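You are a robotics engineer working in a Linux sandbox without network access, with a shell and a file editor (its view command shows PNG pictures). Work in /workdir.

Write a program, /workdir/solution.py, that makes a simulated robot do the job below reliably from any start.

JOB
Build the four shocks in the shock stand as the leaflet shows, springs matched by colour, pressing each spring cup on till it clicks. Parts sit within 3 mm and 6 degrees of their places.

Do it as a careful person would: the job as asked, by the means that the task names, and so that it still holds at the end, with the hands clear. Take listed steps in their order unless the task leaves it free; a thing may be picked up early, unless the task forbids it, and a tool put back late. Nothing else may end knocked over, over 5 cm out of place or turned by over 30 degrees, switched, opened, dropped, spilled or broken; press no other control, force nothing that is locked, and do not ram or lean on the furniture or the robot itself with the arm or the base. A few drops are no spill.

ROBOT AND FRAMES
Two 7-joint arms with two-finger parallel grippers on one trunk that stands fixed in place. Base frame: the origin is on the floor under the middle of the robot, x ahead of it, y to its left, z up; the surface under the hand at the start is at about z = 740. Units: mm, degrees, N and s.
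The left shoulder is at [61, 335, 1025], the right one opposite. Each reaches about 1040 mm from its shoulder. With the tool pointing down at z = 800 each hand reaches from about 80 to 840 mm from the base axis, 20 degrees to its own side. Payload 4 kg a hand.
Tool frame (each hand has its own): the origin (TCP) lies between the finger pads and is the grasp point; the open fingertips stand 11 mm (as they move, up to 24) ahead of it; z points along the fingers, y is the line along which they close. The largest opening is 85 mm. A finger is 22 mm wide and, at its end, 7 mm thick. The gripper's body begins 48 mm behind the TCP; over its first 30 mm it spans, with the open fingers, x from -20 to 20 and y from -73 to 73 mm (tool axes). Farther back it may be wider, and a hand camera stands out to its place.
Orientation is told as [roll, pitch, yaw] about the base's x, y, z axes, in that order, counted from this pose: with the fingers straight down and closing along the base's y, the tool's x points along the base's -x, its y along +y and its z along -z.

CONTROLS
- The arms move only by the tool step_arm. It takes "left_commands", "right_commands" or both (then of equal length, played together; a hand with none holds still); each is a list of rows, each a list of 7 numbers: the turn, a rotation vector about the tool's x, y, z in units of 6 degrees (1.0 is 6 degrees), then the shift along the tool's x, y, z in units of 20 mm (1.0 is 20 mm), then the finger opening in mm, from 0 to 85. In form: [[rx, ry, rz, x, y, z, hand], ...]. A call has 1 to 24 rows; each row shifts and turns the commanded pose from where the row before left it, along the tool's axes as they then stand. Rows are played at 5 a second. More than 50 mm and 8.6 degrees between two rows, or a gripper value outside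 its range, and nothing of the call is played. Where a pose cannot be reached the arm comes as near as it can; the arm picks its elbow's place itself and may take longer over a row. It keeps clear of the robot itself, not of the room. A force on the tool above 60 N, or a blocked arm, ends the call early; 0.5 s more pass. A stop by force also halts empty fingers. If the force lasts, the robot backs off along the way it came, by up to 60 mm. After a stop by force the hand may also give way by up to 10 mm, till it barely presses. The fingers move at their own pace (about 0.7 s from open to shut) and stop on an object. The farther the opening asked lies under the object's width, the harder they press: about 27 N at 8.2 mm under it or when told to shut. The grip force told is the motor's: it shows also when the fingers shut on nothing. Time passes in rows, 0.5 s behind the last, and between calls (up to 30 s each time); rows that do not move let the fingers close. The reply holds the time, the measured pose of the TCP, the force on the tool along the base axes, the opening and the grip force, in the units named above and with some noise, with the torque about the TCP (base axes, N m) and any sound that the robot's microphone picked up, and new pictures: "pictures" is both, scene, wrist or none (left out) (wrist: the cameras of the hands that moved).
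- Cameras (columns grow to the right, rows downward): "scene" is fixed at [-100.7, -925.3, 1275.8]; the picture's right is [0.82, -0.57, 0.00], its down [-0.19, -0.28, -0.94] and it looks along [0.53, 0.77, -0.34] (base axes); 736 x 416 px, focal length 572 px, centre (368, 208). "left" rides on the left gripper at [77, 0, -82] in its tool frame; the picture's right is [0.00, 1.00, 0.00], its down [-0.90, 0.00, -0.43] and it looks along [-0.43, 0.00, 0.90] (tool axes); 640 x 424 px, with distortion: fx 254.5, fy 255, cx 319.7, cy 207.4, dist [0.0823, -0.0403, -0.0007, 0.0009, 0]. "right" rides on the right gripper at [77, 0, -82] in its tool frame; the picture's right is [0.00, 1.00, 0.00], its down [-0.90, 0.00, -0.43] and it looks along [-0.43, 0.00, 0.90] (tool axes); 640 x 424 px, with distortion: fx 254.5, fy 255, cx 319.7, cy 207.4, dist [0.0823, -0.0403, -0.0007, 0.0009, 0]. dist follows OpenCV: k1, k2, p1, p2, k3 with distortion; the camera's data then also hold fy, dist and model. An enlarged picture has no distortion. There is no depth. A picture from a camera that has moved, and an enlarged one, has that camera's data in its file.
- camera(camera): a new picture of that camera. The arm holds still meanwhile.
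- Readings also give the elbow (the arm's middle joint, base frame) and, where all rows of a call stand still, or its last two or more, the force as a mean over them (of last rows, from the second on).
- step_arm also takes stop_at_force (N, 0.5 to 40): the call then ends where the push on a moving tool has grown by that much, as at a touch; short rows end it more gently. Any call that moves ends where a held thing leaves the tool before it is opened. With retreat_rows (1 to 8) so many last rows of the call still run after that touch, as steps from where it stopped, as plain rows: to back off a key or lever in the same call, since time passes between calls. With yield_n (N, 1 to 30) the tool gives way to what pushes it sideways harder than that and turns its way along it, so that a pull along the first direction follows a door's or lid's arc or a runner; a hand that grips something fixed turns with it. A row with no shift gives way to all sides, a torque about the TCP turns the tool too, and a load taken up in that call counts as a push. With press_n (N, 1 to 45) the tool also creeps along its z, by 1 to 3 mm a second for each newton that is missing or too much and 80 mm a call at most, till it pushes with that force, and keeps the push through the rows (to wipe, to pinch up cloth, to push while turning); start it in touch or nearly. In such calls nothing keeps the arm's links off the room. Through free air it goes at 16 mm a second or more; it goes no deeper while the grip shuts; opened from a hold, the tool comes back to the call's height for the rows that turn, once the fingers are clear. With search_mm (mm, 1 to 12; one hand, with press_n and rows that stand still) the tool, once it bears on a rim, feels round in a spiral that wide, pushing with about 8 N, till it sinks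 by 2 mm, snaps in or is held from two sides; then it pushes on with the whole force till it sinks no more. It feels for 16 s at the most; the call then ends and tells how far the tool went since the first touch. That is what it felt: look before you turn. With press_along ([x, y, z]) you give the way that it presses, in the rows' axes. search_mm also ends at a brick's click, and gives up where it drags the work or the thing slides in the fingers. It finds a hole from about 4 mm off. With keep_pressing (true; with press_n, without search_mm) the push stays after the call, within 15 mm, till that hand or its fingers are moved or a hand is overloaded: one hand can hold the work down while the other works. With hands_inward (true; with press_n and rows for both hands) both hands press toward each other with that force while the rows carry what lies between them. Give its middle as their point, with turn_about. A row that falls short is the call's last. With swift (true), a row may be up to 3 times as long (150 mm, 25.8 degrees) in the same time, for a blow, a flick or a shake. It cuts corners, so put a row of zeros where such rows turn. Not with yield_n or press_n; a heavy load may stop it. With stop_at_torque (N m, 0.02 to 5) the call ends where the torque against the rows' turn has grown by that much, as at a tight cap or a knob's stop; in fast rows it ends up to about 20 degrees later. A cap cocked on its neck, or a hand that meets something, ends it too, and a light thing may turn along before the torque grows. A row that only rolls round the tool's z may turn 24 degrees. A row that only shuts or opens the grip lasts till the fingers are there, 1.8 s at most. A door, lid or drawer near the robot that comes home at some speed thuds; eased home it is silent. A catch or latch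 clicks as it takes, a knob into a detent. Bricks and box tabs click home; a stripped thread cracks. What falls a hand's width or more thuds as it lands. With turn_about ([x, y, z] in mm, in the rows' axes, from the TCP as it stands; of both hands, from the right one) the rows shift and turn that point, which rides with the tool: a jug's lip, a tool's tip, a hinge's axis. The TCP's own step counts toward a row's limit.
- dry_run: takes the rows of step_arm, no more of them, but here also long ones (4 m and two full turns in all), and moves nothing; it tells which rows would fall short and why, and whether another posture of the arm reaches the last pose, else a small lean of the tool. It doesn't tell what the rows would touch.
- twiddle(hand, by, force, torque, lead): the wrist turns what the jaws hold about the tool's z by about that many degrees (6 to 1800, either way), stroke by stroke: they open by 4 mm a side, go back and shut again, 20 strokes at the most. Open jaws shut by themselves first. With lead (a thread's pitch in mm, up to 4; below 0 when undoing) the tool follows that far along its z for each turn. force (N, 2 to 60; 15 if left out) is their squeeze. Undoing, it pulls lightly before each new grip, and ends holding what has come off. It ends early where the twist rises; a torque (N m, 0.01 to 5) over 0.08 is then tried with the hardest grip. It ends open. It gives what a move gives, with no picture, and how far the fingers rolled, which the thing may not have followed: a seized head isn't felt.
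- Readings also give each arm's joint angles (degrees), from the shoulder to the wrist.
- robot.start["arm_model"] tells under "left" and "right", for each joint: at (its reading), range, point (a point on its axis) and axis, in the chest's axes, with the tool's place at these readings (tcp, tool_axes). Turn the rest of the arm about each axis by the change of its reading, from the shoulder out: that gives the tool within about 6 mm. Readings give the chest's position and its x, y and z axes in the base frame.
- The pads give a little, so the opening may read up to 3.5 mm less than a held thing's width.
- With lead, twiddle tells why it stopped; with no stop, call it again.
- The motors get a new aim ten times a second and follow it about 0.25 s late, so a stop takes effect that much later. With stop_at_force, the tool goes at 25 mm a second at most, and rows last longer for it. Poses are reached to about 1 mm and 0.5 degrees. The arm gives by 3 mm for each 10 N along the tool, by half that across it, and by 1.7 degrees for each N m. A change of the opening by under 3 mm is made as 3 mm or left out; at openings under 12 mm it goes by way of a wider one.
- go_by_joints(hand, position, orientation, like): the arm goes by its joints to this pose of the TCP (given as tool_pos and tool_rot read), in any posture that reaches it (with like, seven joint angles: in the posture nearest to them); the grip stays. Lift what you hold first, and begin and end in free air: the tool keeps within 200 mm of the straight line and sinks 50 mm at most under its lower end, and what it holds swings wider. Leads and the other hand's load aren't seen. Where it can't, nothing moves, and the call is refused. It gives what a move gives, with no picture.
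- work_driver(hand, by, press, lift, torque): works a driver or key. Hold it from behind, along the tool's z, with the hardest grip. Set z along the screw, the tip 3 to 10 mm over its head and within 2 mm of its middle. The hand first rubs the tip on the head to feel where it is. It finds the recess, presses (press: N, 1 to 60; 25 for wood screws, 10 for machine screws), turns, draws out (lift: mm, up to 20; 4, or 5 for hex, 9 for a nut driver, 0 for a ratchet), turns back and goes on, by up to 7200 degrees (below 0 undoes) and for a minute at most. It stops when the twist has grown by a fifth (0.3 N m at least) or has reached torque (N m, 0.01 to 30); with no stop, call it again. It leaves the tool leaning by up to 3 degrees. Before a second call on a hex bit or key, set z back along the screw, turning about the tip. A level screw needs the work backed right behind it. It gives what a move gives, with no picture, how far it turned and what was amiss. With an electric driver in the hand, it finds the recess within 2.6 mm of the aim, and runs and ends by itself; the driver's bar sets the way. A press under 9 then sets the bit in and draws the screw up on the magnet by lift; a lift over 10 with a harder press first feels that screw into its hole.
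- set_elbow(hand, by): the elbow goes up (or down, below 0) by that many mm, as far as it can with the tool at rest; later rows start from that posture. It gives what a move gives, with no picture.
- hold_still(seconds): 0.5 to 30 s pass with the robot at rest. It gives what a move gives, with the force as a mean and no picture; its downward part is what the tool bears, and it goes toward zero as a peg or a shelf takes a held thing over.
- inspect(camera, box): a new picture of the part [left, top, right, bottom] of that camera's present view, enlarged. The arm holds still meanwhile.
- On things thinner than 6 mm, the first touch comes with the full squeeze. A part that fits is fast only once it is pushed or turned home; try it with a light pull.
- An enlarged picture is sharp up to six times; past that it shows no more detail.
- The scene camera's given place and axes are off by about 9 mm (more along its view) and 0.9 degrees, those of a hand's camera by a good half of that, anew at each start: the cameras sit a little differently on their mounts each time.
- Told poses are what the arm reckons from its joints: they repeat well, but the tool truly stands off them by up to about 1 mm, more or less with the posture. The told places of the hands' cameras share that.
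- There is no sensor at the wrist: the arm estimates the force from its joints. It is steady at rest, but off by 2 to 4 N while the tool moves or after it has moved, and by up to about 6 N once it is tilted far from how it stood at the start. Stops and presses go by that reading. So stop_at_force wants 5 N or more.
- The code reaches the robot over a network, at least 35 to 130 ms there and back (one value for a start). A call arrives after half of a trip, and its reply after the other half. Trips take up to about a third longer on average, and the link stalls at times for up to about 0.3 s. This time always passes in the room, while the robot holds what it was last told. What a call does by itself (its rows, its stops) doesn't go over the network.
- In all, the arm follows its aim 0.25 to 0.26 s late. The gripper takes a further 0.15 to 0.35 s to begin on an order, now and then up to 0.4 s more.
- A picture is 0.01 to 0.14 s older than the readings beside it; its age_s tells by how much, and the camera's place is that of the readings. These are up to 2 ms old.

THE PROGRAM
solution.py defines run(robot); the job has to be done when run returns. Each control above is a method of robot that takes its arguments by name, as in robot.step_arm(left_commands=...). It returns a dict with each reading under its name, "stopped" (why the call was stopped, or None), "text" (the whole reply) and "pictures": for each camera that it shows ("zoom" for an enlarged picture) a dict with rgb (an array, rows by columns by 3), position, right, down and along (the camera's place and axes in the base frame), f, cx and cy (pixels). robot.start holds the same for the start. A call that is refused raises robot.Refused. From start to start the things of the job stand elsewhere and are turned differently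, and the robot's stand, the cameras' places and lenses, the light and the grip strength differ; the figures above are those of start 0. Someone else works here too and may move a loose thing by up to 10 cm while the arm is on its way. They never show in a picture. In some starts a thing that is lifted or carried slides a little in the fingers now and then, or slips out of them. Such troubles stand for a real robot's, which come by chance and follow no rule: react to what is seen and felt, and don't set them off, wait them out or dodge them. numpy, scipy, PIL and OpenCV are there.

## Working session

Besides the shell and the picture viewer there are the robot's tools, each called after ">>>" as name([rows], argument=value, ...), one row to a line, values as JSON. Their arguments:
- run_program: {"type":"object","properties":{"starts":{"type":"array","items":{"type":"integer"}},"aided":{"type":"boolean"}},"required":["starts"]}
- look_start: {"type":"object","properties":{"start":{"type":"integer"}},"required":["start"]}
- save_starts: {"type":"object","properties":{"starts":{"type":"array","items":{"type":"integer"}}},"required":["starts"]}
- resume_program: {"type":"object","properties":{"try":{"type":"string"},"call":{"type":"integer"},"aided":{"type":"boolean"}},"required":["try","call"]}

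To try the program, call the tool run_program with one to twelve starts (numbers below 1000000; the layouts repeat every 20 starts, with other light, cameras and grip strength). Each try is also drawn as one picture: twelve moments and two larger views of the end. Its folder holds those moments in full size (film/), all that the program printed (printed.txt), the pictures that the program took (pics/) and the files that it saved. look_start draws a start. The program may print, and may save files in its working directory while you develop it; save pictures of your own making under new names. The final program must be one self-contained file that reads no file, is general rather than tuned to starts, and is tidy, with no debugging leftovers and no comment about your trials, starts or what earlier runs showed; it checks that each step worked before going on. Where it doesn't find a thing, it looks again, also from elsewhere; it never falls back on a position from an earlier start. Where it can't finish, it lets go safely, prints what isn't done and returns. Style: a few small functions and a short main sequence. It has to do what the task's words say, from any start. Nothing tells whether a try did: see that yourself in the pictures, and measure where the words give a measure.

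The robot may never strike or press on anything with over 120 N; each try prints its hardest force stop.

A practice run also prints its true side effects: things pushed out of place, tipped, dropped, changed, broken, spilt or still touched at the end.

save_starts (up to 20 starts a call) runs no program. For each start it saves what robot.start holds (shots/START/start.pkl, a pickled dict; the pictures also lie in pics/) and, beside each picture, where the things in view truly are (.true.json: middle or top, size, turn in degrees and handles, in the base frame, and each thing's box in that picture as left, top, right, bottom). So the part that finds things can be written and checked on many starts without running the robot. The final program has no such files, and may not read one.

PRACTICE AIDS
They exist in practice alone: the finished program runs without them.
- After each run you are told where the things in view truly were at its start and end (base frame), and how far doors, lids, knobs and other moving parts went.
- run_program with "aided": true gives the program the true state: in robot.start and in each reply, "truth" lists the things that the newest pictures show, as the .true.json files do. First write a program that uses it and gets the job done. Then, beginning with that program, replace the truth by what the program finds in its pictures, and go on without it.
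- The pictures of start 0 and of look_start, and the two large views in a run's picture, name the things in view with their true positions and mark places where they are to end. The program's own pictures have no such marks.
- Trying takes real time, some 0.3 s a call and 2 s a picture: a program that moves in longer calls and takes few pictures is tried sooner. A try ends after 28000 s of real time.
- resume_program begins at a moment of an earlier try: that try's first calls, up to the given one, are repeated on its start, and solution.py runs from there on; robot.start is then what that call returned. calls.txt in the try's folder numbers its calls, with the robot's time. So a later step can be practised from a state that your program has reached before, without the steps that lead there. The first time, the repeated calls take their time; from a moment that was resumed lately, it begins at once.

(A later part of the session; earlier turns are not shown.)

```bash
cd /workdir && wc -l w/p*.py w/dev.py && cat w/mk.sh && cat w/p1.py w/p2.py
```

```text
  101 w/p1.py
  360 w/p2.py
  158 w/p3.py
  478 w/p4.py
   42 w/plan.py
   61 w/dev.py
 1200 total
cd /workdir; cat w/p1.py w/p2.py w/p3.py w/p4.py w/dev.py > solution.py; python3 -c "import ast;ast.parse(open('solution.py').read())"
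"""Builds four shocks in the shock stand: shocks into their sockets, springs on, cups pressed home.

The hand cameras are calibrated on the stand, and every part is found by fitting its model to pictures.
A part is put in from above; one that lies is picked up by one hand and taken by its top by the other.
Lengths are in mm, angles in degrees.
"""
from dataclasses import dataclass, replace
from functools import lru_cache
from itertools import product

import cv2
import numpy as np
from scipy.ndimage import gaussian_filter1d
from scipy.spatial.transform import Rotation

X, Y, UP = np.eye(3)
HAND_DOWN = np.diag([-1.0, 1.0, -1.0])
TABLE = 740.0
SAFE = TABLE + 152.0        # whatever travels stays above this height, clear of the built shocks
HOVER = SAFE + 10.0         # the height of a part's lower end when it is lined up with its seat
MEETING = np.array([430.0, 0.0, 965.0])
WRIST = 309.5               # from the TCP back to the wrist's centre
REACH = 716.0               # from the shoulder to the wrist's centre, a little short of full stretch
QUARTER = np.array([[0.0, -1.0], [1.0, 0.0]])
CELL = 2.0                  # the grid on which things are searched for

SOCKETS = (("blue", -66), ("blue", -22), ("orange", 22), ("orange", 66))
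LENGTH = {("shock", "blue"): 108, ("shock", "orange"): 126, ("spring", "blue"): 54, ("spring", "orange"): 72,
          ("cup", "dark"): 13, ("stand", "both"): 34}

# Width between the pads and where the fingertips come to, in the part's axes; heights under 0 count from its top.
TOP_GRIP = {"shock": (9.0, (0, 0, -19)), "spring": (24.2, (0, 0, -24)), "cup": (25.7, (0, 0, 1.5))}
PASSING_GRIPS = {"shock": [(19.1, (9.5, 0, 45)), (19.1, (9.5, 0, 56)), (25.0, (9.5, 0, 28)), (22.5, (9.5, 0, 12))],
                 "spring": [(24.2, (9, 0, 14))], "cup": [(25.7, (0, 0, 10))]}
FROM_SIDE = np.array([[0.0, 0.0, 1.0], [0.0, -1.0, 0.0], [1.0, 0.0, 0.0]])
LEANS = (0, -8, 8, -16, 16, -24, 24)

# How far a fit may shift a thing along x, y and z and turn it about them.
LOOSE = np.array([5, 5, 3, 8, 8, 8])
RESTING = np.array([4, 4, 0.7, 3, 3, 4])
FLAT = np.array([10, 10, 0, 0, 0, 6])
HELD = np.array([2, 2, 2, 4, 4, 4])
SEATED = np.array([0.4, 0.4, 1, 2, 2, 0])
UNCALIBRATED = np.array([10, 10, 10, 1, 1, 6])
MOUNT = np.array([4, 4, 6, 0.6, 0.6, 0.6])
FOUND = 0.5                 # the share of a thing's outline that a picture has to show


class Failure(Exception):
    """The job cannot be finished."""


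class Trouble(Failure):
    """A step did not go as planned, and may be tried again."""


# ---------------------------------------------------------------- geometry

def unit(v):
    return v / np.maximum(np.linalg.norm(v, axis=-1, keepdims=True), 1e-9)


def turn(rotvec):
    return Rotation.from_rotvec(rotvec, degrees=True).as_matrix()


def turn_of(matrix):
    return Rotation.from_matrix(matrix).as_rotvec(degrees=True)


def angle(a, b):
    return np.degrees(np.arccos(np.clip(unit(a) @ unit(b), -1, 1)))


def swing(a, b):
    """The shortest turn that takes direction a to direction b."""
    return unit(np.cross(a, b)) * angle(a, b)


def bearing(v):
    return np.degrees(np.arctan2(v[1], v[0]))


def hand_down(yaw):
    return turn(UP * yaw) @ HAND_DOWN


def tilt_and_yaw(rot):
    tilt = swing(-UP, rot[:, 2])
    return tilt, bearing(-turn(-tilt) @ rot[:, 0])


def fingertip(opening):
    """How far the fingertips stand ahead of the TCP."""
    return np.sqrt(57.5 ** 2 - (opening / 2 - 5.5) ** 2) - 33.0


def corners(boxes):
    """The eight corners of each box, given by its middle and half sizes."""
    return boxes[:, None, 0] + boxes[:, None, 1] * np.array(list(product((-1, 1), repeat=3)))


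# ---------------------------------------------------------------- the things

@dataclass(eq=False)
class Thing:
    """The stand or a part. Its axis is the z of rot and begins at pos, at the end that is down once built."""
    kind: str
    colour: str
    pos: np.ndarray
    rot: np.ndarray
    score: float = 0.0

    @property
    def axis(self):
        return self.rot[:, 2]

    @property
    def sort(self):
        return self.kind, self.colour

    @property
    def length(self):
        return LENGTH[self.sort]

    @property
    def middle(self):
        return self.at(self.length / 2)

    def at(self, height):
        return self.pos + height * self.axis

    def placed(self, points):
        return self.pos + points @ self.rot.T

    def carried(self, pos, rot):
        return replace(self, pos=pos + rot @ self.pos, rot=rot @ self.rot)

    def relative(self, pos, rot):
        return replace(self, pos=rot.T @ (self.pos - pos), rot=rot.T @ self.rot)

    def posed(self, middle, rot):
        return replace(self, pos=middle - self.length / 2 * rot[:, 2], rot=rot)

    def spun(self, by):
        return replace(self, rot=self.rot @ turn(UP * by))

    def nudged(self, move, pivot):
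        spin = turn(move[3:])
        return self.carried(pivot - spin @ pivot + move[:3], spin)

    def cloud(self):
        """Points all over its surface."""
        found = []
        for _, profile, x in pieces(*self.sort):
            heights, radii = np.array(profile).T
            levels = np.linspace(heights[0], heights[-1], int(np.ptp(heights) / 9) + 2)
            found.append(rings(tuple(zip(levels, np.interp(levels, heights, radii))), x, 12))
        return self.placed(np.vstack(found))

    def coincides(self, other):
        return np.linalg.norm(self.middle - other.middle) < 14 and angle(self.axis, other.axis) < 35

    def overlaps(self, other):
        mine, its = (np.linspace(thing.at(6), thing.at(thing.length - 6), 12) for thing in (self, other))
        return np.linalg.norm(mine[:, None] - its, axis=2).min() < 15


def pieces(kind, colour):
    """A thing's shape as convex turned pieces: shade, profile of (height, radius), place along the thing's x."""
    n = LENGTH[kind, colour]
    if kind == "stand":
        return [("blue" if x < 0 else "warm", ((10, 16.1), (33.5, 16.1), (34, 15.6)), x) for _, x in SOCKETS]
    if kind == "spring":
        return [(colour, ((0.7, 12), (n - 0.7, 12)), 0)]
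    if kind == "cup":
        return [("dark", ((0, 8.7), (2.5, 13), (9, 13), (13, 8)), 0)]
    body = 0.556 * n - 8
    return [(colour, ((8, 9.5), (10, 11.5), (22, 11.5)), 0), (colour, ((25.5, 12.8), (31.5, 12.8)), 0),
            (None, ((31.5, 10), (body, 10), (body + 7, 6.5)), 0),
            ("dark", ((n - 28, 4), (n - 25, 6.5), (n - 22, 6.5), (n - 20, 4.5)), 0),
            ("dark", ((n - 20, 4.5), (n - 4.5, 4.5), (n - 2, 3.7), (n - 0.7, 2.4), (n, 0.5)), 0)]


@lru_cache(maxsize=None)
def rings(profile, x=0, count=48):
    around = np.arange(count) * 2 * np.pi / count
    return np.array([(x + radius * np.cos(a), radius * np.sin(a), height) for height, radius in profile for a in around])


# ---------------------------------------------------------------- pictures

def camera_axes(picture):
    return Rotation.from_matrix(np.array([picture["right"], picture["down"], picture["along"]]).T).as_matrix()


def white_of(rgb):
    """The colour of grey in this camera."""
    pixels = rgb.reshape(-1, 3).astype(np.float32)
    return np.median(pixels[(pixels.min(1) > 0.7 * pixels.max(1)) & (pixels.max(1) > 70)], axis=0)


class View:
    """An enlarged picture with its camera, as maps of how blue, how orange and how dark each pixel is."""

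    def __init__(self, picture, position, white, mount, fingers):
        self.told = position, camera_axes(picture)
        self.f, self.centre = picture["f"], np.array([picture["cx"], picture["cy"]]) - 0.5
        self.size, self.fingers = np.array(picture["rgb"].shape[1::-1]), fingers
        self.set_mount(mount)
        red, green, blue = np.moveaxis(cv2.GaussianBlur(np.minimum(picture["rgb"] / white, 255 / white.max()), (0, 0), 0.6), 2, 0)
        self.maps = {"blue": np.maximum((blue - (red + green) / 2) / (blue + 0.3), -0.1) / 0.45,
                     "orange": np.maximum((red - green) / (red + 0.15), 0.0) / 0.3,
                     "dark": (1 - np.minimum(np.maximum(red, blue), 1.0)) / 0.6,
                     "warm": ((red - blue) / (red + 0.4)).clip(0, 0.5) / 0.4}
        self.busy = cv2.blur(np.hypot(*np.gradient(cv2.GaussianBlur(np.log(green + 0.2), (0, 0), 1))), (5, 5))

    def set_mount(self, mount):
        """Corrects the camera's told place by a shift and a turn in its own axes."""
        pos, axes = self.told
        self.pos, self.axes = pos + axes @ mount[:3], axes @ turn(mount[3:])

    def project(self, points):
        local = (points - self.pos) @ self.axes
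        return self.f * local[..., :2] / np.maximum(local[..., 2:], 1.0) + self.centre

    def scale(self, point):
        """Pixels to a millimetre."""
        return self.f / max((point - self.pos) @ self.axes[:, 2], 30.0)

    def hull(self, points):
        """Which of the points make up their outline, in turn."""
        return cv2.convexHull(self.project(points).astype(np.float32), returnPoints=False)[:, 0]

    def covers(self, points, pixels, margin):
        """Which pixels lie within a margin in mm round a convex body."""
        polygon = self.project(points[self.hull(points)])
        outward = unit(np.roll(polygon, -1, 0) - polygon) @ QUARTER
        return (pixels @ outward.T - (polygon * outward).sum(1) < margin * self.scale(points.mean(0))).all(1)


def sample(image, pixels):
    flat = pixels.reshape(len(pixels), -1, 2).astype(np.float32)
    return cv2.remap(image, flat, None, cv2.INTER_LINEAR, borderMode=cv2.BORDER_REPLICATE).reshape(pixels.shape[:-1])


# ---------------------------------------------------------------- fitting a thing to pictures

def trace(thing, view, loop):
    """Points a millimetre apart on the outline of the thing's own points, with their pixels and outward normals."""
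    loop = loop[view.hull(thing.placed(loop))]
    loop = np.vstack([loop, loop[:1]])
    steps = np.diff(view.project(thing.placed(loop)), axis=0)
    run = np.r_[0, np.cumsum(np.linalg.norm(steps, axis=1))] / view.scale(thing.middle)
    marks = np.arange(0, run[-1], 1.0)
    points = np.array([np.interp(marks, run, column) for column in loop.T]).T
    normals = unit(steps)[np.searchsorted(run, marks, side="right") - 1] @ QUARTER
    return points, view.project(thing.placed(points)), normals


def outlines(thing, view, others):
    """The thing's edges as (shade, sort, points, pixels, normals, which of them can be seen)."""
    own = [(shade, rings(profile, x)) for shade, profile, x in pieces(thing.kind, thing.colour)]
    bodies = [(shade, thing.placed(loop), loop) for shade, loop in own]
    bodies += [(shade, other.placed(rings(profile, x)), None) for other in others
               for shade, profile, x in pieces(other.kind, other.colour)]
    edges = [(shade, "coil" if thing.kind == "spring" else "rim", loop) for shade, loop in own if shade]
    facing = angle(thing.axis, view.pos - thing.pos)
    if thing.kind == "cup" and facing < 75:
        edges += [("dark", "crease", rings(((13, 5),))), ("dark", "crease", rings(((13, 8),)))]
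    if thing.kind == "cup" and facing > 105:
        edges += [("dark", "bore", rings(((0, 7),))), ("dark", "spigot", rings(((0, 8.7),)))]
    for shade, sort, loop in edges:
        points, pixels, normals = trace(thing, view, loop)
        distance = np.linalg.norm(thing.placed(loop.mean(0)) - view.pos)
        seen = ((pixels > 3) & (pixels < view.size - 4)).all(1)
        for finger in view.fingers:
            seen &= ~view.covers(finger, pixels, 1.0)
        for its_shade, body, its_loop in bodies:
            in_front = np.linalg.norm(body.mean(0) - view.pos) < distance
            alike = sort in ("rim", "coil") and (its_shade == shade or {its_shade, shade} == {"warm", "orange"})
            if its_loop is not loop and (in_front or alike):
                seen &= ~view.covers(body, pixels, 0.0 if alike and its_loop is not None else 1.0)
        yield shade, sort, points, pixels, normals, seen


def nearest_edges(view, shade, sort, pixels, normals, scale, reach):
    """How many pixels along the normals the picture's edges lie from the given ones, and how strong they are."""
    span = max(scale * (min(reach, 1.5) if sort == "crease" else reach), 2.0)
    across = np.arange(-span - 2, span + 2, 0.5)
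    along = scale * (np.linspace(-3.6, 3.6, 13) if sort == "coil" else np.array([-0.4, 0, 0.4]))
    band = sample(view.maps[shade], pixels[:, None, None] + across[:, None, None] * normals[:, None, None]
                  + along[:, None] * (normals @ QUARTER)[:, None, None])
    profile = np.maximum.accumulate(band.max(2)[:, ::-1], 1)[:, ::-1] if sort == "coil" else band.mean(2)
    blur = max(1.5, 0.5 * scale)
    drop = -4 * blur * gaussian_filter1d(profile, blur, axis=1, order=1, mode="nearest")
    drop = {"crease": 4 * abs(drop), "bore": 2 * drop, "spigot": -2 * drop}.get(sort, drop)
    best = 1 + np.argmax((drop * np.exp(-0.5 * (across / span) ** 2))[:, 1:-1], axis=1)
    before, peak, after = (drop[np.arange(len(best)), best + k] for k in (-1, 0, 1))
    shift = np.clip((before - after) / np.minimum(2 * (before - 2 * peak + after), -1e-6), -1, 1)
    return across[best] + shift / 2, peak


class Match:
    """A thing's outline paired with the edges that a view shows within reach of it."""

    def __init__(self, thing, view, others, reach):
        self.view, self.scale, self.close, self.seen, pairs = view, view.scale(thing.middle), 0, 0, []
        for shade, sort, points, pixels, normals, seen in outlines(thing, view, others):
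            offset, strength = nearest_edges(view, shade, sort, pixels, normals, self.scale, reach)
            found = seen & (strength > 0.25)
            pairs.append((points[found], (pixels + offset[:, None] * normals)[found], normals[found]))
            self.close += (found & (abs(offset) < max(0.7 * self.scale, 1.0))).sum()
            self.seen += seen.sum()
        self.points, self.targets, self.normals = map(np.concatenate, zip(*pairs))

    def misfit(self, thing):
        return ((self.view.project(thing.placed(self.points)) - self.targets) * self.normals).sum(1) / self.scale


def settle(misfit, x, reach):
    """Robust least squares; x is counted in standard deviations from what was expected."""
    one = np.eye(len(x))
    for _ in range(4):
        errors = misfit(x)
        slopes = np.array([misfit(x + 1e-3 * step) - errors for step in one]) / 1e-3
        weighted = slopes * 2 / (1 + (3 * errors / reach) ** 2)
        x = x - np.linalg.solve(weighted @ slopes.T + one, weighted @ errors + x)
    return x


def fit(thing, views, others=(), slack=LOOSE, pivot=None, reach=4.0):
    """The thing moved to where the views show it; its score is the share of its outline that is found."""
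    pivot, x, now = thing.middle if pivot is None else pivot, np.zeros(6), thing
    for limit in [r for r in (8, 6, 4, 3, 2, 1.5, 1, 1) if r <= reach]:
        matches = [Match(now, view, others, limit) for view in views]
        x = settle(lambda x: np.concatenate([m.misfit(thing.nudged(x * slack, pivot)) for m in matches]), x, limit)
        now = thing.nudged(x * slack, pivot)
    matches = [Match(now, view, others, 1.5) for view in views]
    return replace(now, score=sum(m.close for m in matches) / (sum(m.seen for m in matches) + 5))


def likeliest(things):
    return max(things, key=lambda thing: thing.score)


def fit_cup(guess, views, others):
    """A cup's outline hardly tells how it lies, so its fit begins upright, leaning, on its side and upside down."""
    middle = fit(guess, views, others).middle
    best = likeliest(fit(guess.posed(middle, rot), views, others, reach=1.5) for rot in turns(0, 20) + turns(20, 21))
    if best.score < 0.85:
        starts = [guess.posed(guess.middle + 3 * UP, rot) for rot in turns(90, 30)]
        starts += [guess.posed(guess.middle + (x, y, -3), turn(Y * 180)) for x, y in product((-3, 0, 3), repeat=2)]
        best = likeliest([best] + [fit(start, views, others, reach=3) for start in starts])
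    return replace(best, score=best.score * min(1.0, 2 * guess.score))


def fit_mount(stands, views):
    """The camera's mount that makes the stands seen in several views one and the same, and that stand."""
    matches = [Match(stand, view, (), 1.5) for stand, view in zip(stands, views)]
    first = Thing("stand", "both", stands[0].pos * [1, 1, 0] + TABLE * UP, turn(UP * bearing(stands[0].rot[:, 0])))

    def apply(x):
        for view in views:
            view.set_mount(x[:6] * MOUNT)
        return first.nudged(x[6:] * [10, 10, 0, 0.1, 0.1, 6], first.pos)

    x = np.zeros(12)
    for limit in (50, 5, 1, 1):
        x = settle(lambda x: np.concatenate([m.misfit(apply(x)) for m in matches]), x, limit)
    return x[:6] * MOUNT, apply(x)


# ---------------------------------------------------------------- searching pictures for things

def turns(tilt, step):
    """Turns that tilt an axis this much to all sides, about step degrees apart."""
    count = int(360 / step * np.sin(np.radians(tilt))) + 1
    return [turn(UP * 360 * k / count) @ turn(Y * tilt) for k in range(count)]


def poses(kind, colour, askew):
    """The ways that a thing may stand or lie, or hang askew on the stand."""
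    if kind == "stand":
        return [Thing(kind, colour, TABLE * UP, turn(UP * yaw)) for yaw in range(0, 360, 5)]
    step, tilts, heights = {"shock": (6, [90], [0, 12]), "spring": (10, [0, 90], [3]), "cup": (30, [0], [3])}[kind]
    if askew:
        step, tilts, heights = {"shock": (9, range(0, 121, 9), range(0, 37, 12)),
                                "spring": (15, range(0, 91, 15), range(0, 101, 10)),
                                "cup": (30, [0], range(2, 131, 8))}[kind]
    found, half = [], LENGTH[kind, colour] / 2
    for tilt, height in product(tilts, heights):
        middle = TABLE + height + half * abs(np.cos(np.radians(tilt))) + 12 * np.sin(np.radians(tilt))
        found += [Thing(kind, colour, middle * UP - half * rot[:, 2], rot) for rot in turns(tilt, step)]
    return found


def probes(thing):
    """For each shade, points just inside and just outside the thing's flanks."""
    found = {}
    sideways = rings(((0, 1),), 0, 12)
    sideways = sideways[abs(sideways @ thing.rot[2]) < 0.2]
    for shade, profile, x in pieces(thing.kind, thing.colour):
        heights, radii = np.array(profile).T
        for height in np.linspace(heights[0] + 2, heights[-1] - 2, int(np.ptp(heights) / 14) + 2) if shade else ():
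            radius = np.interp(height, heights, radii)
            found.setdefault(shade, []).append([x * X + height * UP + r * sideways for r in (radius - 2, radius + 4)])
    return {shade: thing.placed(np.concatenate(pairs, axis=1)) for shade, pairs in found.items()}


def guesses(kind, colour, views, centre, radius, askew=False):
    """The likeliest places for a thing, from the space that all views show filled with its shades."""
    cells = np.arange(-radius - 70, radius + 70, CELL)
    grid = np.stack(np.meshgrid(centre[0] + cells, centre[1] + cells, [0.0], indexing="ij"), -1)[:, :, 0]

    @lru_cache(maxsize=None)
    def solid(view, shade):
        size = int({"spring": 7, "cup": 5}.get(kind, 2) * view.scale(centre)) | 1
        image = cv2.morphologyEx(view.maps[shade].clip(0, 1.5), cv2.MORPH_CLOSE, np.ones((size, size)))
        for finger in view.fingers:
            cv2.fillConvexPoly(image, view.project(finger[view.hull(finger)]).astype(np.int32), 0)
        image[[0, -1]] = image[:, [0, -1]] = 0
        return cv2.GaussianBlur(image, (0, 0), view.scale(centre))

    @lru_cache(maxsize=None)
    def filled(shade, level):
        return np.min([sample(solid(view, shade), view.project(grid + level * CELL * UP)) for view in views], axis=0)

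    def mean_at(shade, points):
        steps = np.round(points / CELL).astype(int)
        return sum(np.roll(filled(shade, z // 2 * 2), (-x, -y), (0, 1)) for x, y, z in steps) / len(steps)

    found = []
    for model in poses(kind, colour, askew):
        score = np.min([mean_at(shade, inner) - mean_at(shade, outer) for shade, (inner, outer) in probes(model).items()], 0)
        for i, j in np.argwhere((score > 0.15) & (score == cv2.dilate(score, np.ones((9, 9))))):
            found.append(replace(model, pos=model.pos + grid[i, j], score=score[i, j]))
    found = sorted(found, key=lambda guess: -guess.score)[:600]
    return distinct(found, lambda a, b: a.coincides(b) or kind == "cup" and a.overlaps(b))


def distinct(things, same, merit=lambda thing: thing.score):
    kept = []
    for thing in sorted(things, key=merit, reverse=True):
        if not any(same(thing, other) for other in kept):
            kept.append(thing)
    return kept


def at_rest(part):
    """The part with its y level, and upright or level where it nearly is."""
    tilt = angle(part.axis, UP)
    tilt = 0 if tilt < 6 else 180 if tilt > 174 else 90 if abs(tilt - 90) < 3 else tilt
    return part.posed(part.middle, turn(UP * bearing(part.axis)) @ turn(Y * tilt))


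def clutter(views, part, points):
    """How much the views show at these points other than the part and a plain surface."""
    edges = [sample(view.busy, view.project(points)[:, None])[:, 0] * view.scale(part.middle)
             * ~view.covers(part.cloud(), view.project(points), 2.0) for view in views]
    return np.mean(np.clip(np.array(edges) / 0.05 - 0.5, 0, 1))
```

```bash
cd /workdir && cat w/p3.py
```

```text
# ---------------------------------------------------------------- arms

class Arm:
    """One arm with its gripper and camera."""

    def __init__(self, robot, side):
        self.robot, self.side, self.sign = robot, side, 1 if side == "left" else -1
        start = robot.start
        self.shoulder = np.add(start["chest position"], start["arm_model"][side]["point"][1])
        self.clicked = False
        self.read(start)
        self.lens = start["pictures"][side]
        self.eye = self.rot.T @ (self.lens["position"] - self.pos), self.rot.T @ camera_axes(self.lens)
        self.white = white_of(self.lens["rgb"])
        self.mount = np.zeros(6)
        self.opening = 40.0
        self.held = None    # the part in the fingers, in tool axes

    def read(self, reply):
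        self.pos = np.array(reply[self.side + "_tool_pos"], float)
        self.rot = Rotation.from_euler("xyz", reply[self.side + "_tool_rot"], degrees=True).as_matrix() @ HAND_DOWN
        self.width = reply[self.side + "_grip_width"]
        self.push = reply[self.side + "_wrist_force"][2]
        self.joints = reply[self.side + "_joint angles"]
        self.clicked |= "snap" in reply["text"]
        return reply

    def boxes(self, opening):
        """The hand as boxes in tool axes: two fingers, two linkages, the body and the camera."""
        tip, half = fingertip(opening), opening / 2
        sides = [[(0, s * (half + 6), tip - 19), (11, 6, 19)] for s in (-1, 1)]
        sides += [[(0, s * (half / 2 + 28), tip - 66), (18, 22, 28)] for s in (-1, 1)]
        camera = self.eye[0] - 12 * self.eye[1][:, 2]
        return np.array(sides + [[(0, 0, -200), (42, 46, 135)], [camera, (25, 23, 22)]], float)

    def stretch(self, pos, rot):
        return np.linalg.norm(pos - WRIST * rot[:, 2] - self.shoulder)

    def winding(self, pos, rot):
        """The hand's turn from having its camera toward the shoulder; the wrist can't pass 0 or 360."""
        return self.sign * (tilt_and_yaw(rot)[1] - bearing(pos - self.shoulder)) % 360

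    def reaches(self, pos, rot):
        return self.stretch(pos, rot) < REACH and 30 < self.winding(pos, rot) < 330

    def yaw_to(self, pos, rot):
        """The turn about the vertical that leads to a pose without winding the wrist past its stop."""
        now = self.winding(self.pos, self.rot)
        now += 360 * round((180 - self.joints[6] - now) / 360)
        around = bearing(pos - self.shoulder) - bearing(self.pos - self.shoulder)
        return self.sign * (self.winding(pos, rot) - now) + around

    def play(self, poses, **stops):
        """Passes through the poses, one to a row, and returns the last reply."""
        rows, last = [], (self.pos, self.rot)
        for pos, rot in poses:
            step = np.r_[turn_of(last[1].T @ rot) / 6, last[1].T @ (pos - last[0]) / 20, self.opening]
            rows.append(step.tolist())
            last = pos, rot
        for first in range(0, len(rows), 24):
            reply = self.read(self.robot.step_arm(**{self.side + "_commands": rows[first:first + 24]}, **stops))
            if self.held and self.width < 4:
                self.held = None
                raise Trouble("the part left the fingers")
            if reply["stopped"]:
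                break
        return reply

    def line(self, pos, rot=None, step=30.0, **stops):
        """A straight move with at most a small turn."""
        twist = np.zeros(3) if rot is None else turn_of(rot @ self.rot.T)
        count = int(max(np.linalg.norm(pos - self.pos) / step, np.linalg.norm(twist) / 6)) + 1
        shares = np.arange(1, count + 1) / count
        return self.play([(self.pos + s * (pos - self.pos), turn(s * twist) @ self.rot) for s in shares], **stops)

    def is_at(self, pos, rot):
        return np.linalg.norm(pos - self.pos) < 5 and np.linalg.norm(turn_of(rot @ self.rot.T)) < 3

    def travel(self, pos, rot):
        """A move through free air with any turn."""
        (tilt, yaw), new_tilt = tilt_and_yaw(self.rot), tilt_and_yaw(rot)[0]
        spin, lean = self.yaw_to(pos, rot), new_tilt - tilt
        count = int(max(np.linalg.norm(pos - self.pos) / 42, (np.linalg.norm(lean) + abs(spin)) / 8.4)) + 1
        self.play([(self.pos + s * (pos - self.pos), turn(tilt + s * lean) @ hand_down(yaw + s * spin))
                   for s in np.arange(1, count + 1) / count])
        if not self.is_at(pos, rot):
            self.change_posture(pos, rot)
        if not self.is_at(pos, rot):
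            raise Trouble(f"the {self.side} arm fell short")

    def change_posture(self, pos, rot):
        """Goes to the pose by the joints, with the elbow up and the wrist unwound."""
        posture = [-self.sign * bearing(pos - self.shoulder), 35, 0, 85, 0, 60, 180 - self.winding(pos, rot)]
        angles = Rotation.from_matrix(rot @ HAND_DOWN).as_euler("xyz", degrees=True)
        try:
            self.read(self.robot.go_by_joints(hand=self.side, position=pos.tolist(), orientation=angles.tolist(),
                                              like=[float(q) for q in posture]))
        except self.robot.Refused as refusal:
            print(f"The {self.side} arm keeps its posture: {refusal}")

    def above(self, pos, rot, held=None):
        """The place over a pose at which the hand and what it holds are clear of everything on the table."""
        points = np.vstack([*corners(self.boxes(20)), *([held.cloud()] if held else [])])
        return self.drawn_in(np.r_[pos[:2], max(pos[2], SAFE - (points @ rot[2]).min())], rot)

    def rise(self):
        top = self.above(self.pos, self.rot, self.held)
        if top[2] > self.pos[2] + 2:
            self.line(self.pos + min(top[2] - self.pos[2], 50) * UP, step=15)
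            self.line(top)

    def park(self):
        pos, rot = np.array([400, 420 * self.sign, 1040.0]), hand_down(90 * self.sign)
        if not self.is_at(pos, rot):
            self.rise()
            self.travel(pos, rot)
            if self.joints[1] < 0:
                self.change_posture(pos, rot)

    def feel_to(self, pos, rot=None, force=8.0, step=4.0):
        """A slow move that ends at a touch. Returns how far it stopped short, and the reply."""
        reply = self.line(pos, rot, step, stop_at_force=force)
        return np.linalg.norm(pos - self.pos), reply

    def set_fingers(self, opening):
        self.opening = float(opening)
        self.play([(self.pos, self.rot)] * 2)

    def let_go(self):
        self.held = None
        self.set_fingers(self.width + 14)

    def holding(self):
        """The held part in the base frame."""
        return self.held.carried(self.pos, self.rot)

    def drawn_in(self, pos, rot):
        """The nearest place at the same height that is in reach."""
        while self.stretch(pos, rot) > REACH:
            pos = pos + 5 * unit((self.shoulder - pos) * [1, 1, 0])
        return pos

    def look(self, points, margin=0.0):
        """An enlarged picture that covers the points, as far as the camera sees them."""
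        self.read(self.robot.hold_still(seconds=0.5))
        lens, points = self.lens, np.vstack([points + margin * side for side in (X, -X, Y, -Y, UP, -UP)])
        local = ((points - self.pos) @ self.rot - self.eye[0]) @ self.eye[1]
        pixels = lens["f"] * local[:, :2] / np.maximum(local[:, 2:], 1.0) + [lens["cx"], lens["cy"]]
        size = np.array(lens["rgb"].shape[1::-1])
        low, high = np.clip(pixels.min(0), 0, size), np.clip(pixels.max(0), 0, size)
        half = size * max(((high - low) / size).max(), 1 / 6) / 2
        middle = np.clip((low + high) / 2, half, size - half)
        box = [int(round(v)) for v in (*(middle - half), *(middle + half))]
        picture = self.robot.inspect(camera=self.side, box=box)["pictures"]["zoom"]
        fingers = corners(self.boxes(self.width)[:4]) @ self.rot.T + self.pos
        return View(picture, self.pos + self.rot @ self.eye[0], self.white, self.mount, fingers)
```

```bash
cd /workdir && sed -n 1,330p w/p4.py
```

```text
# ---------------------------------------------------------------- finding things

class Bench:
    """The arms, and what is known of the things on the table."""

    def __init__(self, robot):
        self.left, self.right = Arm(robot, "left"), Arm(robot, "right")
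        self.busy = self.left
        self.stand = None
        self.built = []     # the parts in the stand, in its axes
        self.loose = []     # the parts seen lying about
        self.blocked = []   # place and closing line of grips that failed

    def other(self, arm):
        return self.right if arm is self.left else self.left

    def use(self, arm):
        self.other(arm).park()
        arm.rise()
        self.busy = arm
        return arm

    def in_base(self, part):
        return part.carried(self.stand.pos, self.stand.rot)

    def fixtures(self):
        """The stand and what is built in it."""
        return [self.stand] + [self.in_base(part) for part in self.built]


def survey(arm, centre, radius):
    """Two views from side by side of a patch of the table."""
    rot, height = hand_down(90 * arm.sign), max(250, 2.3 * radius)
    patch = corners(np.array([[centre, (1.4 * radius, radius, 0)]]))[0]
    views = []
    for ahead in (40, -70) if arm.pos[0] > centre[0] else (-70, 40):
        pos = centre + ahead * X + (height - 91) * UP - (77 - 0.14 * height) * rot[:, 0]
        arm.travel(arm.above(pos, rot, arm.held), rot)
        views.append(arm.look(patch))
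    return views


def stations(around):
    """Places from which to search the table, the nearest first."""
    offsets = (0, 0), (0, 1), (0, -1), (-0.6, 0.5), (-0.6, -0.5), (0, 1.8), (0, -1.8), (0.5, 0.5), (0.5, -0.5)
    return [np.array([480 + 260 * x, around + 260 * y, TABLE + 15]) for x, y in offsets]


def stand_in(view, centre, others=()):
    found = [fit(guess, [view], others, UNCALIBRATED, reach=6) for guess in guesses("stand", "both", [view], centre, 160)[:2]]
    return max((stand for stand in found if stand.score > FOUND + 0.1), key=lambda stand: stand.score, default=None)


def search_stand(bench, arm):
    """Surveys the table till two views show the stand."""
    for centre in stations(bench.stand.pos[1] if bench.stand else 20):
        views = survey(arm, centre, 160)
        stands = [stand_in(view, centre, [arm.holding()] if arm.held else []) for view in views]
        if all(stands):
            bench.stand = fit_mount(stands, views)[1]
            return views
    raise Trouble("the stand was not found")


def calibrate(bench, arm):
    """Finds how the camera sits on the hand, from far and near views of the stand with the hand turned."""
    for _ in range(3):
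        views = search_stand(bench, bench.use(arm))
        stands, centre = [bench.stand] * len(views), bench.stand.middle
        for winding, height in ((60, 110), (130, 190), (200, 110), (270, 140)):
            rot = hand_down(bearing(centre - arm.shoulder) + arm.sign * winding)
            arm.travel(arm.drawn_in(centre + height * UP - 25 * rot[:, 0], rot), rot)
            view = arm.look(bench.stand.cloud(), 20)
            if stand := stand_in(view, centre):
                stands, views = stands + [stand], views + [view]
        arm.mount, bench.stand = fit_mount(stands, views)
        if len(views) > 4 and all(fit(bench.stand, [view], (), FLAT, reach=2).score > FOUND for view in views):
            return
    raise Trouble(f"the {arm.side} camera could not be calibrated")


def scan(bench, centre, radius, wanted):
    """Surveys a patch and renews what is known of the loose parts there. At the stand, the wanted one may hang askew."""
    at_stand = np.linalg.norm((centre - bench.stand.pos)[:2]) < 130
    radius = max(radius, 130 * at_stand)
    views = survey(bench.use(bench.left if centre[1] > bench.stand.pos[1] else bench.right), centre, radius)
    fixtures, found = bench.fixtures(), []
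    if at_stand and fit(bench.stand, views, fixtures[1:], FLAT, reach=2).score < 0.3:
        search_stand(bench, bench.busy)
        raise Trouble("the stand has moved")
    for sort in {seat.sort for seat in list(seats())[len(bench.built):]}:
        askew = at_stand and sort == wanted
        likely = [guess for guess in guesses(*sort, views, centre, 1.2 * radius, askew)
                  if (abs(guess.middle - centre)[:2] < [1.4 * radius, radius + 30]).all()]
        for guess in likely[:16 if askew else 8]:
            part = at_rest((fit_cup if guess.kind == "cup" else fit)(guess, views, fixtures))
            on_stand = min(np.linalg.norm((bench.in_base(seat).pos - part.middle)[:2]) for seat in seats()) < 22
            lies = not on_stand and -5 < part.cloud()[:, 2].min() - TABLE < 18
            is_built = any(part.sort == thing.sort and np.linalg.norm(part.middle - thing.middle) < 14 for thing in fixtures)
            if part.score > 0.35 and (lies or askew and not is_built):
                found.append(part)
    found = distinct(found, Thing.overlaps, lambda part: part.score + 0.25 * (part.sort == wanted))
    bench.loose = found + [part for part in bench.loose
                           if np.linalg.norm((part.middle - centre)[:2]) > 0.8 * radius and not any(map(part.overlaps, found))]
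    return found, views


def find(bench, sort):
    """A loose part of this sort, with two near views of it."""
    def of_sort(parts):
        return sorted((part for part in parts if part.sort == sort), key=lambda part: -part.score)

    unsearched = stations(bench.stand.pos[1]) + stations(bench.stand.pos[1] - 60)
    for _ in range(40):
        if hints := of_sort(bench.loose):
            centre = np.r_[hints[0].middle[:2], TABLE + 15]
            found, views = scan(bench, centre, 85, sort)
            for part in of_sort(found):
                if np.linalg.norm((part.middle - centre)[:2]) < 50:
                    failures = sum(np.linalg.norm(place - part.middle) < 40 for place, _ in bench.blocked)
                    if part.score > FOUND + 0.1 * failures * (len(unsearched) > 9):
                        return part, views
                    bench.loose.remove(part)
        elif unsearched:
            scan(bench, unsearched.pop(0), 160, sort)
    raise Failure(f"no {sort[1]} {sort[0]} was found")


# ---------------------------------------------------------------- choosing grips

def grip(part, frame, lean, width, tips):
    """The part in tool axes when held by a hand with these axes in the part's, leaned about its closing line."""
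    corner = 11 * abs(np.sin(np.radians(lean))) if lean in LEANS else 0
    tips = np.r_[tips[:2], tips[2] % part.length] - corner * frame[:, 2]
    rot = frame @ turn(Y * lean)
    return replace(part, pos=fingertip(width) * UP - tips @ rot, rot=rot.T), width


def hand_pose(part, held):
    """Where the hand is when the part, held in this way, is at its place."""
    rot = part.rot @ held.rot.T
    return part.pos - rot @ held.pos, rot


def awkwardness(arm, pos, rot, opening, obstacles):
    """Grows with a hand's lean, the wrist's winding and the nearness of obstacles; endless where out of reach."""
    if not arm.reaches(pos, rot):
        return np.inf
    boxes = arm.boxes(opening)
    outside = abs(((obstacles - pos) @ rot)[:, None] - boxes[:, 0]) - boxes[:, 1]
    room = (np.linalg.norm(outside.clip(0), axis=2) + outside.max(2).clip(None, 0)).min()
    return (max(0, 12 - room) ** 2 / 8 + ((arm.winding(pos, rot) - 150) / 100) ** 2 + (angle(rot[:, 2], -UP) / 20) ** 2
            + max(0, 330 - arm.stretch(pos, rot)) / 10)


def overhang(arm, pos, rot, opening, back):
    """Grows as the hand nears the table, or a leaflet that might stand, leaning away, right behind x = back."""
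    x, _, z = (np.vstack(corners(arm.boxes(opening))) @ rot.T + pos).T
    return max(0, (x - back - (z - TABLE) / 2).max() + 5) / 2 + 5 * max(0, TABLE - z.min())


def best_placing(bench, arm, held, seat):
    """The seat turned to suit the hand best, with its cost. A shock's eye faces across the row, as in the leaflet."""
    beside = [part for part in bench.built if part.pos[0] != seat.pos[0]]
    obstacles = np.vstack([thing.cloud() for thing in [bench.stand, *map(bench.in_base, beside)]])
    options = []
    for spin in range(0, 360, 10):
        pos, rot = hand_pose(bench.in_base(seat.spun(spin)), held)
        cost = awkwardness(arm, pos, rot, TOP_GRIP[seat.kind][0] + 14, obstacles)
        cost += overhang(arm, pos, rot, 40, obstacles[:, 0].max() + 25)
        cost += 10 * abs(seat.spun(spin).rot[0, 0]) * (seat.kind == "shock")
        if arm.reaches(pos + (HOVER - bench.in_base(seat).pos[2]) * UP, rot):
            options.append((cost, seat.spun(spin)))
    return min(options, key=lambda option: option[0], default=(np.inf, None))


def top_grips(bench, arm, part, seat, spins):
    """Grips from the part's top with which the arm can put it in its seat, as (cost, held, width)."""
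    on_side = part.kind == "cup" and 60 < angle(part.axis, UP) < 120
    for lean in (*LEANS, -45, 45) if on_side else LEANS:
        grips = [grip(part, turn(UP * spin) @ HAND_DOWN, lean, *TOP_GRIP[part.kind]) for spin in spins]
        cost = abs(lean) / 3 + best_placing(bench, arm, grips[0][0], seat)[0]
        if cost < np.inf:
            yield from ((cost, held, width) for held, width in grips)


def passing_grips(part):
    """Grips that leave a part's top free: on a cup from below, else from the side, at best with the camera to the top."""
    frames = [(0, FROM_SIDE), (15, FROM_SIDE @ turn(UP * 180))]
    if part.kind == "cup":
        frames = [(0, turn(UP * spin)) for spin in range(0, 360, 10)]
    for (rank, hold), (cost, frame), lean in product(enumerate(PASSING_GRIPS[part.kind]), frames, LEANS):
        yield cost + 4 * rank + abs(lean) / 6, *grip(part, frame, lean, *hold)


def best_pick(bench, part, views, seat):
    """The arm, the part (a spring may count from either end), the grip and its width."""
    near = [thing for thing in bench.loose + bench.fixtures()[1:] if np.linalg.norm(thing.middle - part.middle) < 200]
    obstacles = np.vstack([thing.cloud() for thing in near + [bench.stand] if thing is not part])
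    on_board = part.cloud()[:, 2].min() > TABLE + 3
    back = max(bench.stand.pos[0], *(thing.cloud()[:, 0].max() + 60 * on_board for thing in near + [part]))
    ends = [part] + [at_rest(part.nudged(np.r_[0, 0, 0, 180 * part.rot[:, 1]], part.middle))] * (part.kind == "spring")
    options = []
    for arm, end in product((bench.left, bench.right), ends):
        top_is_up = angle(end.axis, UP) < (120 if end.kind == "cup" else 50)
        for cost, held, width in top_grips(bench, arm, end, seat, range(0, 360, 10)) if top_is_up else passing_grips(end):
            pos, rot = hand_pose(end, held)
            if angle(rot[:, 2], -UP) < 55 and arm.reaches(pos, rot) and arm.reaches(pos + 50 * UP, rot):
                cost += awkwardness(arm, pos, rot, width + 14, obstacles) + overhang(arm, pos, rot, width + 14, back)
                cost += 40 * abs(rot[2, 1]) + arm.stretch(pos, rot) / 100
                cost += 20 * sum(np.linalg.norm(place - pos) < 14 and abs(line @ rot[:, 1]) > 0.8 for place, line in bench.blocked)
                options.append((cost, arm, end, held, width))
    if not options:
        raise Trouble(f"a {part.kind} is out of reach")

    def with_clutter(option):
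        cost, _, end, held, width = option
        pos, rot = hand_pose(end, held)
        prints = np.array(list(product(range(-12, 13, 3), np.outer((-1, 1), width / 2 + np.arange(4, 19, 3)).flat, (12, 19))))
        return cost + 15 * clutter(views, end, prints @ rot.T + pos) * (end.kind == "cup")

    return min(sorted(options, key=lambda option: option[0])[:40], key=with_clutter)[1:]


def best_handover(bench, giver, seat):
    """Where the part is held out, and the other arm's grip on its top with the grip's width."""
    taker, options = bench.other(giver), []
    grips = list(top_grips(bench, taker, giver.held, seat, range(0, 360, 180 if seat.kind == "shock" else 30)))
    lattice = np.array(list(product(np.linspace(-1, 1, 5), repeat=3)))
    hand = np.vstack([middle + half * lattice for middle, half in giver.boxes(giver.width + 14)])
    for tilt, spin in product([90], range(0, 360, 30)) if seat.kind == "cup" else product((35, 45, 55, 65), [0]):
        rot = turn(UP * 90 * taker.sign) @ turn(Y * tilt) @ turn(UP * spin)
        part = replace(giver.held, pos=MEETING - giver.held.length / 2 * rot[:, 2], rot=rot)
        pos, rot = hand_pose(part, giver.held)
        own = awkwardness(giver, pos, rot, giver.width, bench.stand.cloud())
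        options += [(own + cost + awkwardness(taker, *hand_pose(part, held), width + 24, hand @ rot.T + pos), part, held, width)
                    for cost, held, width in grips]
    cost, *choice = min(options, key=lambda option: option[0], default=(np.inf,))
    if cost == np.inf:
        raise Trouble("the part cannot be handed over")
    return choice


# ---------------------------------------------------------------- handling parts

def close_on(arm, part, width):
    """Shuts the fingers on the part, which they centre between them."""
    arm.set_fingers(0)
    if abs(arm.width - width) > 2.5:
        arm.set_fingers(width + 14)
        raise Trouble(f"the fingers did not close on the {part.kind}")
    held = part.relative(arm.pos, arm.rot)
    held = held.nudged(np.r_[0, 0, 0, swing(held.axis, held.axis * [1, 0, 1])], 15 * UP)
    arm.held, arm.clicked = replace(held, pos=held.pos * [1, 0, 1]), False


def pick(bench, arm, part, held, width):
    """Takes a part from above, after a last look at it from close by."""
    pos, rot = hand_pose(part, held)
    bench.use(arm).opening = width + 14
    arm.travel(arm.above(pos, rot), rot)
    bench.loose = [thing for thing in bench.loose if not thing.overlaps(part)]
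    bench.blocked.append((pos, rot[:, 1]))
    if arm.feel_to(pos + 50 * UP, step=5)[0] > 6:
        raise Trouble(f"the hand met something over the {part.kind}")
    seen = fit(part, [arm.look(part.cloud(), 10)], bench.loose + bench.fixtures(), RESTING)
    if seen.score < FOUND:
        raise Trouble(f"the {part.kind} is no longer where it was")
    pos, rot = hand_pose(seen.nudged(np.r_[0, 0, 0, swing(seen.axis, at_rest(seen).axis)], seen.middle), held)
    arm.feel_to(pos + 35 * UP, rot)
    short, reply = arm.feel_to(pos)
    if short > 4:
        raise Trouble(f"the fingers met something beside the {part.kind}")
    arm.line(pos + (short + 2) * UP if reply["stopped"] else pos, rot)
    close_on(arm, seen, width)
    bench.blocked.pop()
    arm.rise()


def measure_held(bench, arm):
    """Looks how the part sits in the fingers, where it may have slid or turned."""
    part, pads = arm.holding(), arm.pos + 15 * arm.rot[:, 2]
    view = arm.look(part.cloud(), 12)
    best = first = fit(part, [view], bench.fixtures(), HELD, pads)
    for slide, twist in product((0, 5, -5, 10, 15), (0, 8, -8, 16, -16)):
        seen = fit(part.nudged(np.r_[-slide * UP, twist * arm.rot[:, 1]], pads), [view], bench.fixtures(), HELD, pads)
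        if seen.score > max(best.score, first.score + 0.08):
            best = seen
    if best.score < 0.4:
        raise Trouble(f"the {part.kind} is not seen in the fingers")
    arm.held = best.relative(arm.pos, arm.rot)


def hand_over(bench, giver, seat):
    """Holds a part that was lying out to the other hand, which takes it by its top."""
    taker = bench.other(giver)
    part, held, width = best_handover(bench, giver, seat)
    giver.travel(*hand_pose(part, giver.held))
    measure_held(bench, giver)
    part = giver.holding()
    pos, rot = hand_pose(part, held)
    taker.opening = width + 24
    try:
        taker.travel(pos + 70 * part.axis, rot)
        taker.line(pos + 30 * part.axis, rot)
        if taker.feel_to(pos)[0] > 4:
            raise Trouble(f"the second hand did not get to the {part.kind}")
        taker.line(pos, rot)
        close_on(taker, part, width)
    except Trouble:
        taker.line(pos + 70 * part.axis)
        raise
    giver.let_go()
    giver.line(giver.pos - 70 * unit(giver.rot[:, 2] + part.axis), step=15)
    return bench.use(taker)


def renew_stand(bench, arm):
    """Measures the stand from where the hand is, and searches for it if it is not there."""
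    others = bench.fixtures()[1:] + ([arm.holding()] if arm.held else [])
    seen = fit(bench.stand, [arm.look(bench.stand.cloud(), 10)], others, FLAT, reach=3)
    if seen.score > FOUND + 0.1:
        bench.stand = seen
    else:
        arm.rise()
        search_stand(bench, arm)


def line_up(bench, arm, seat):
```

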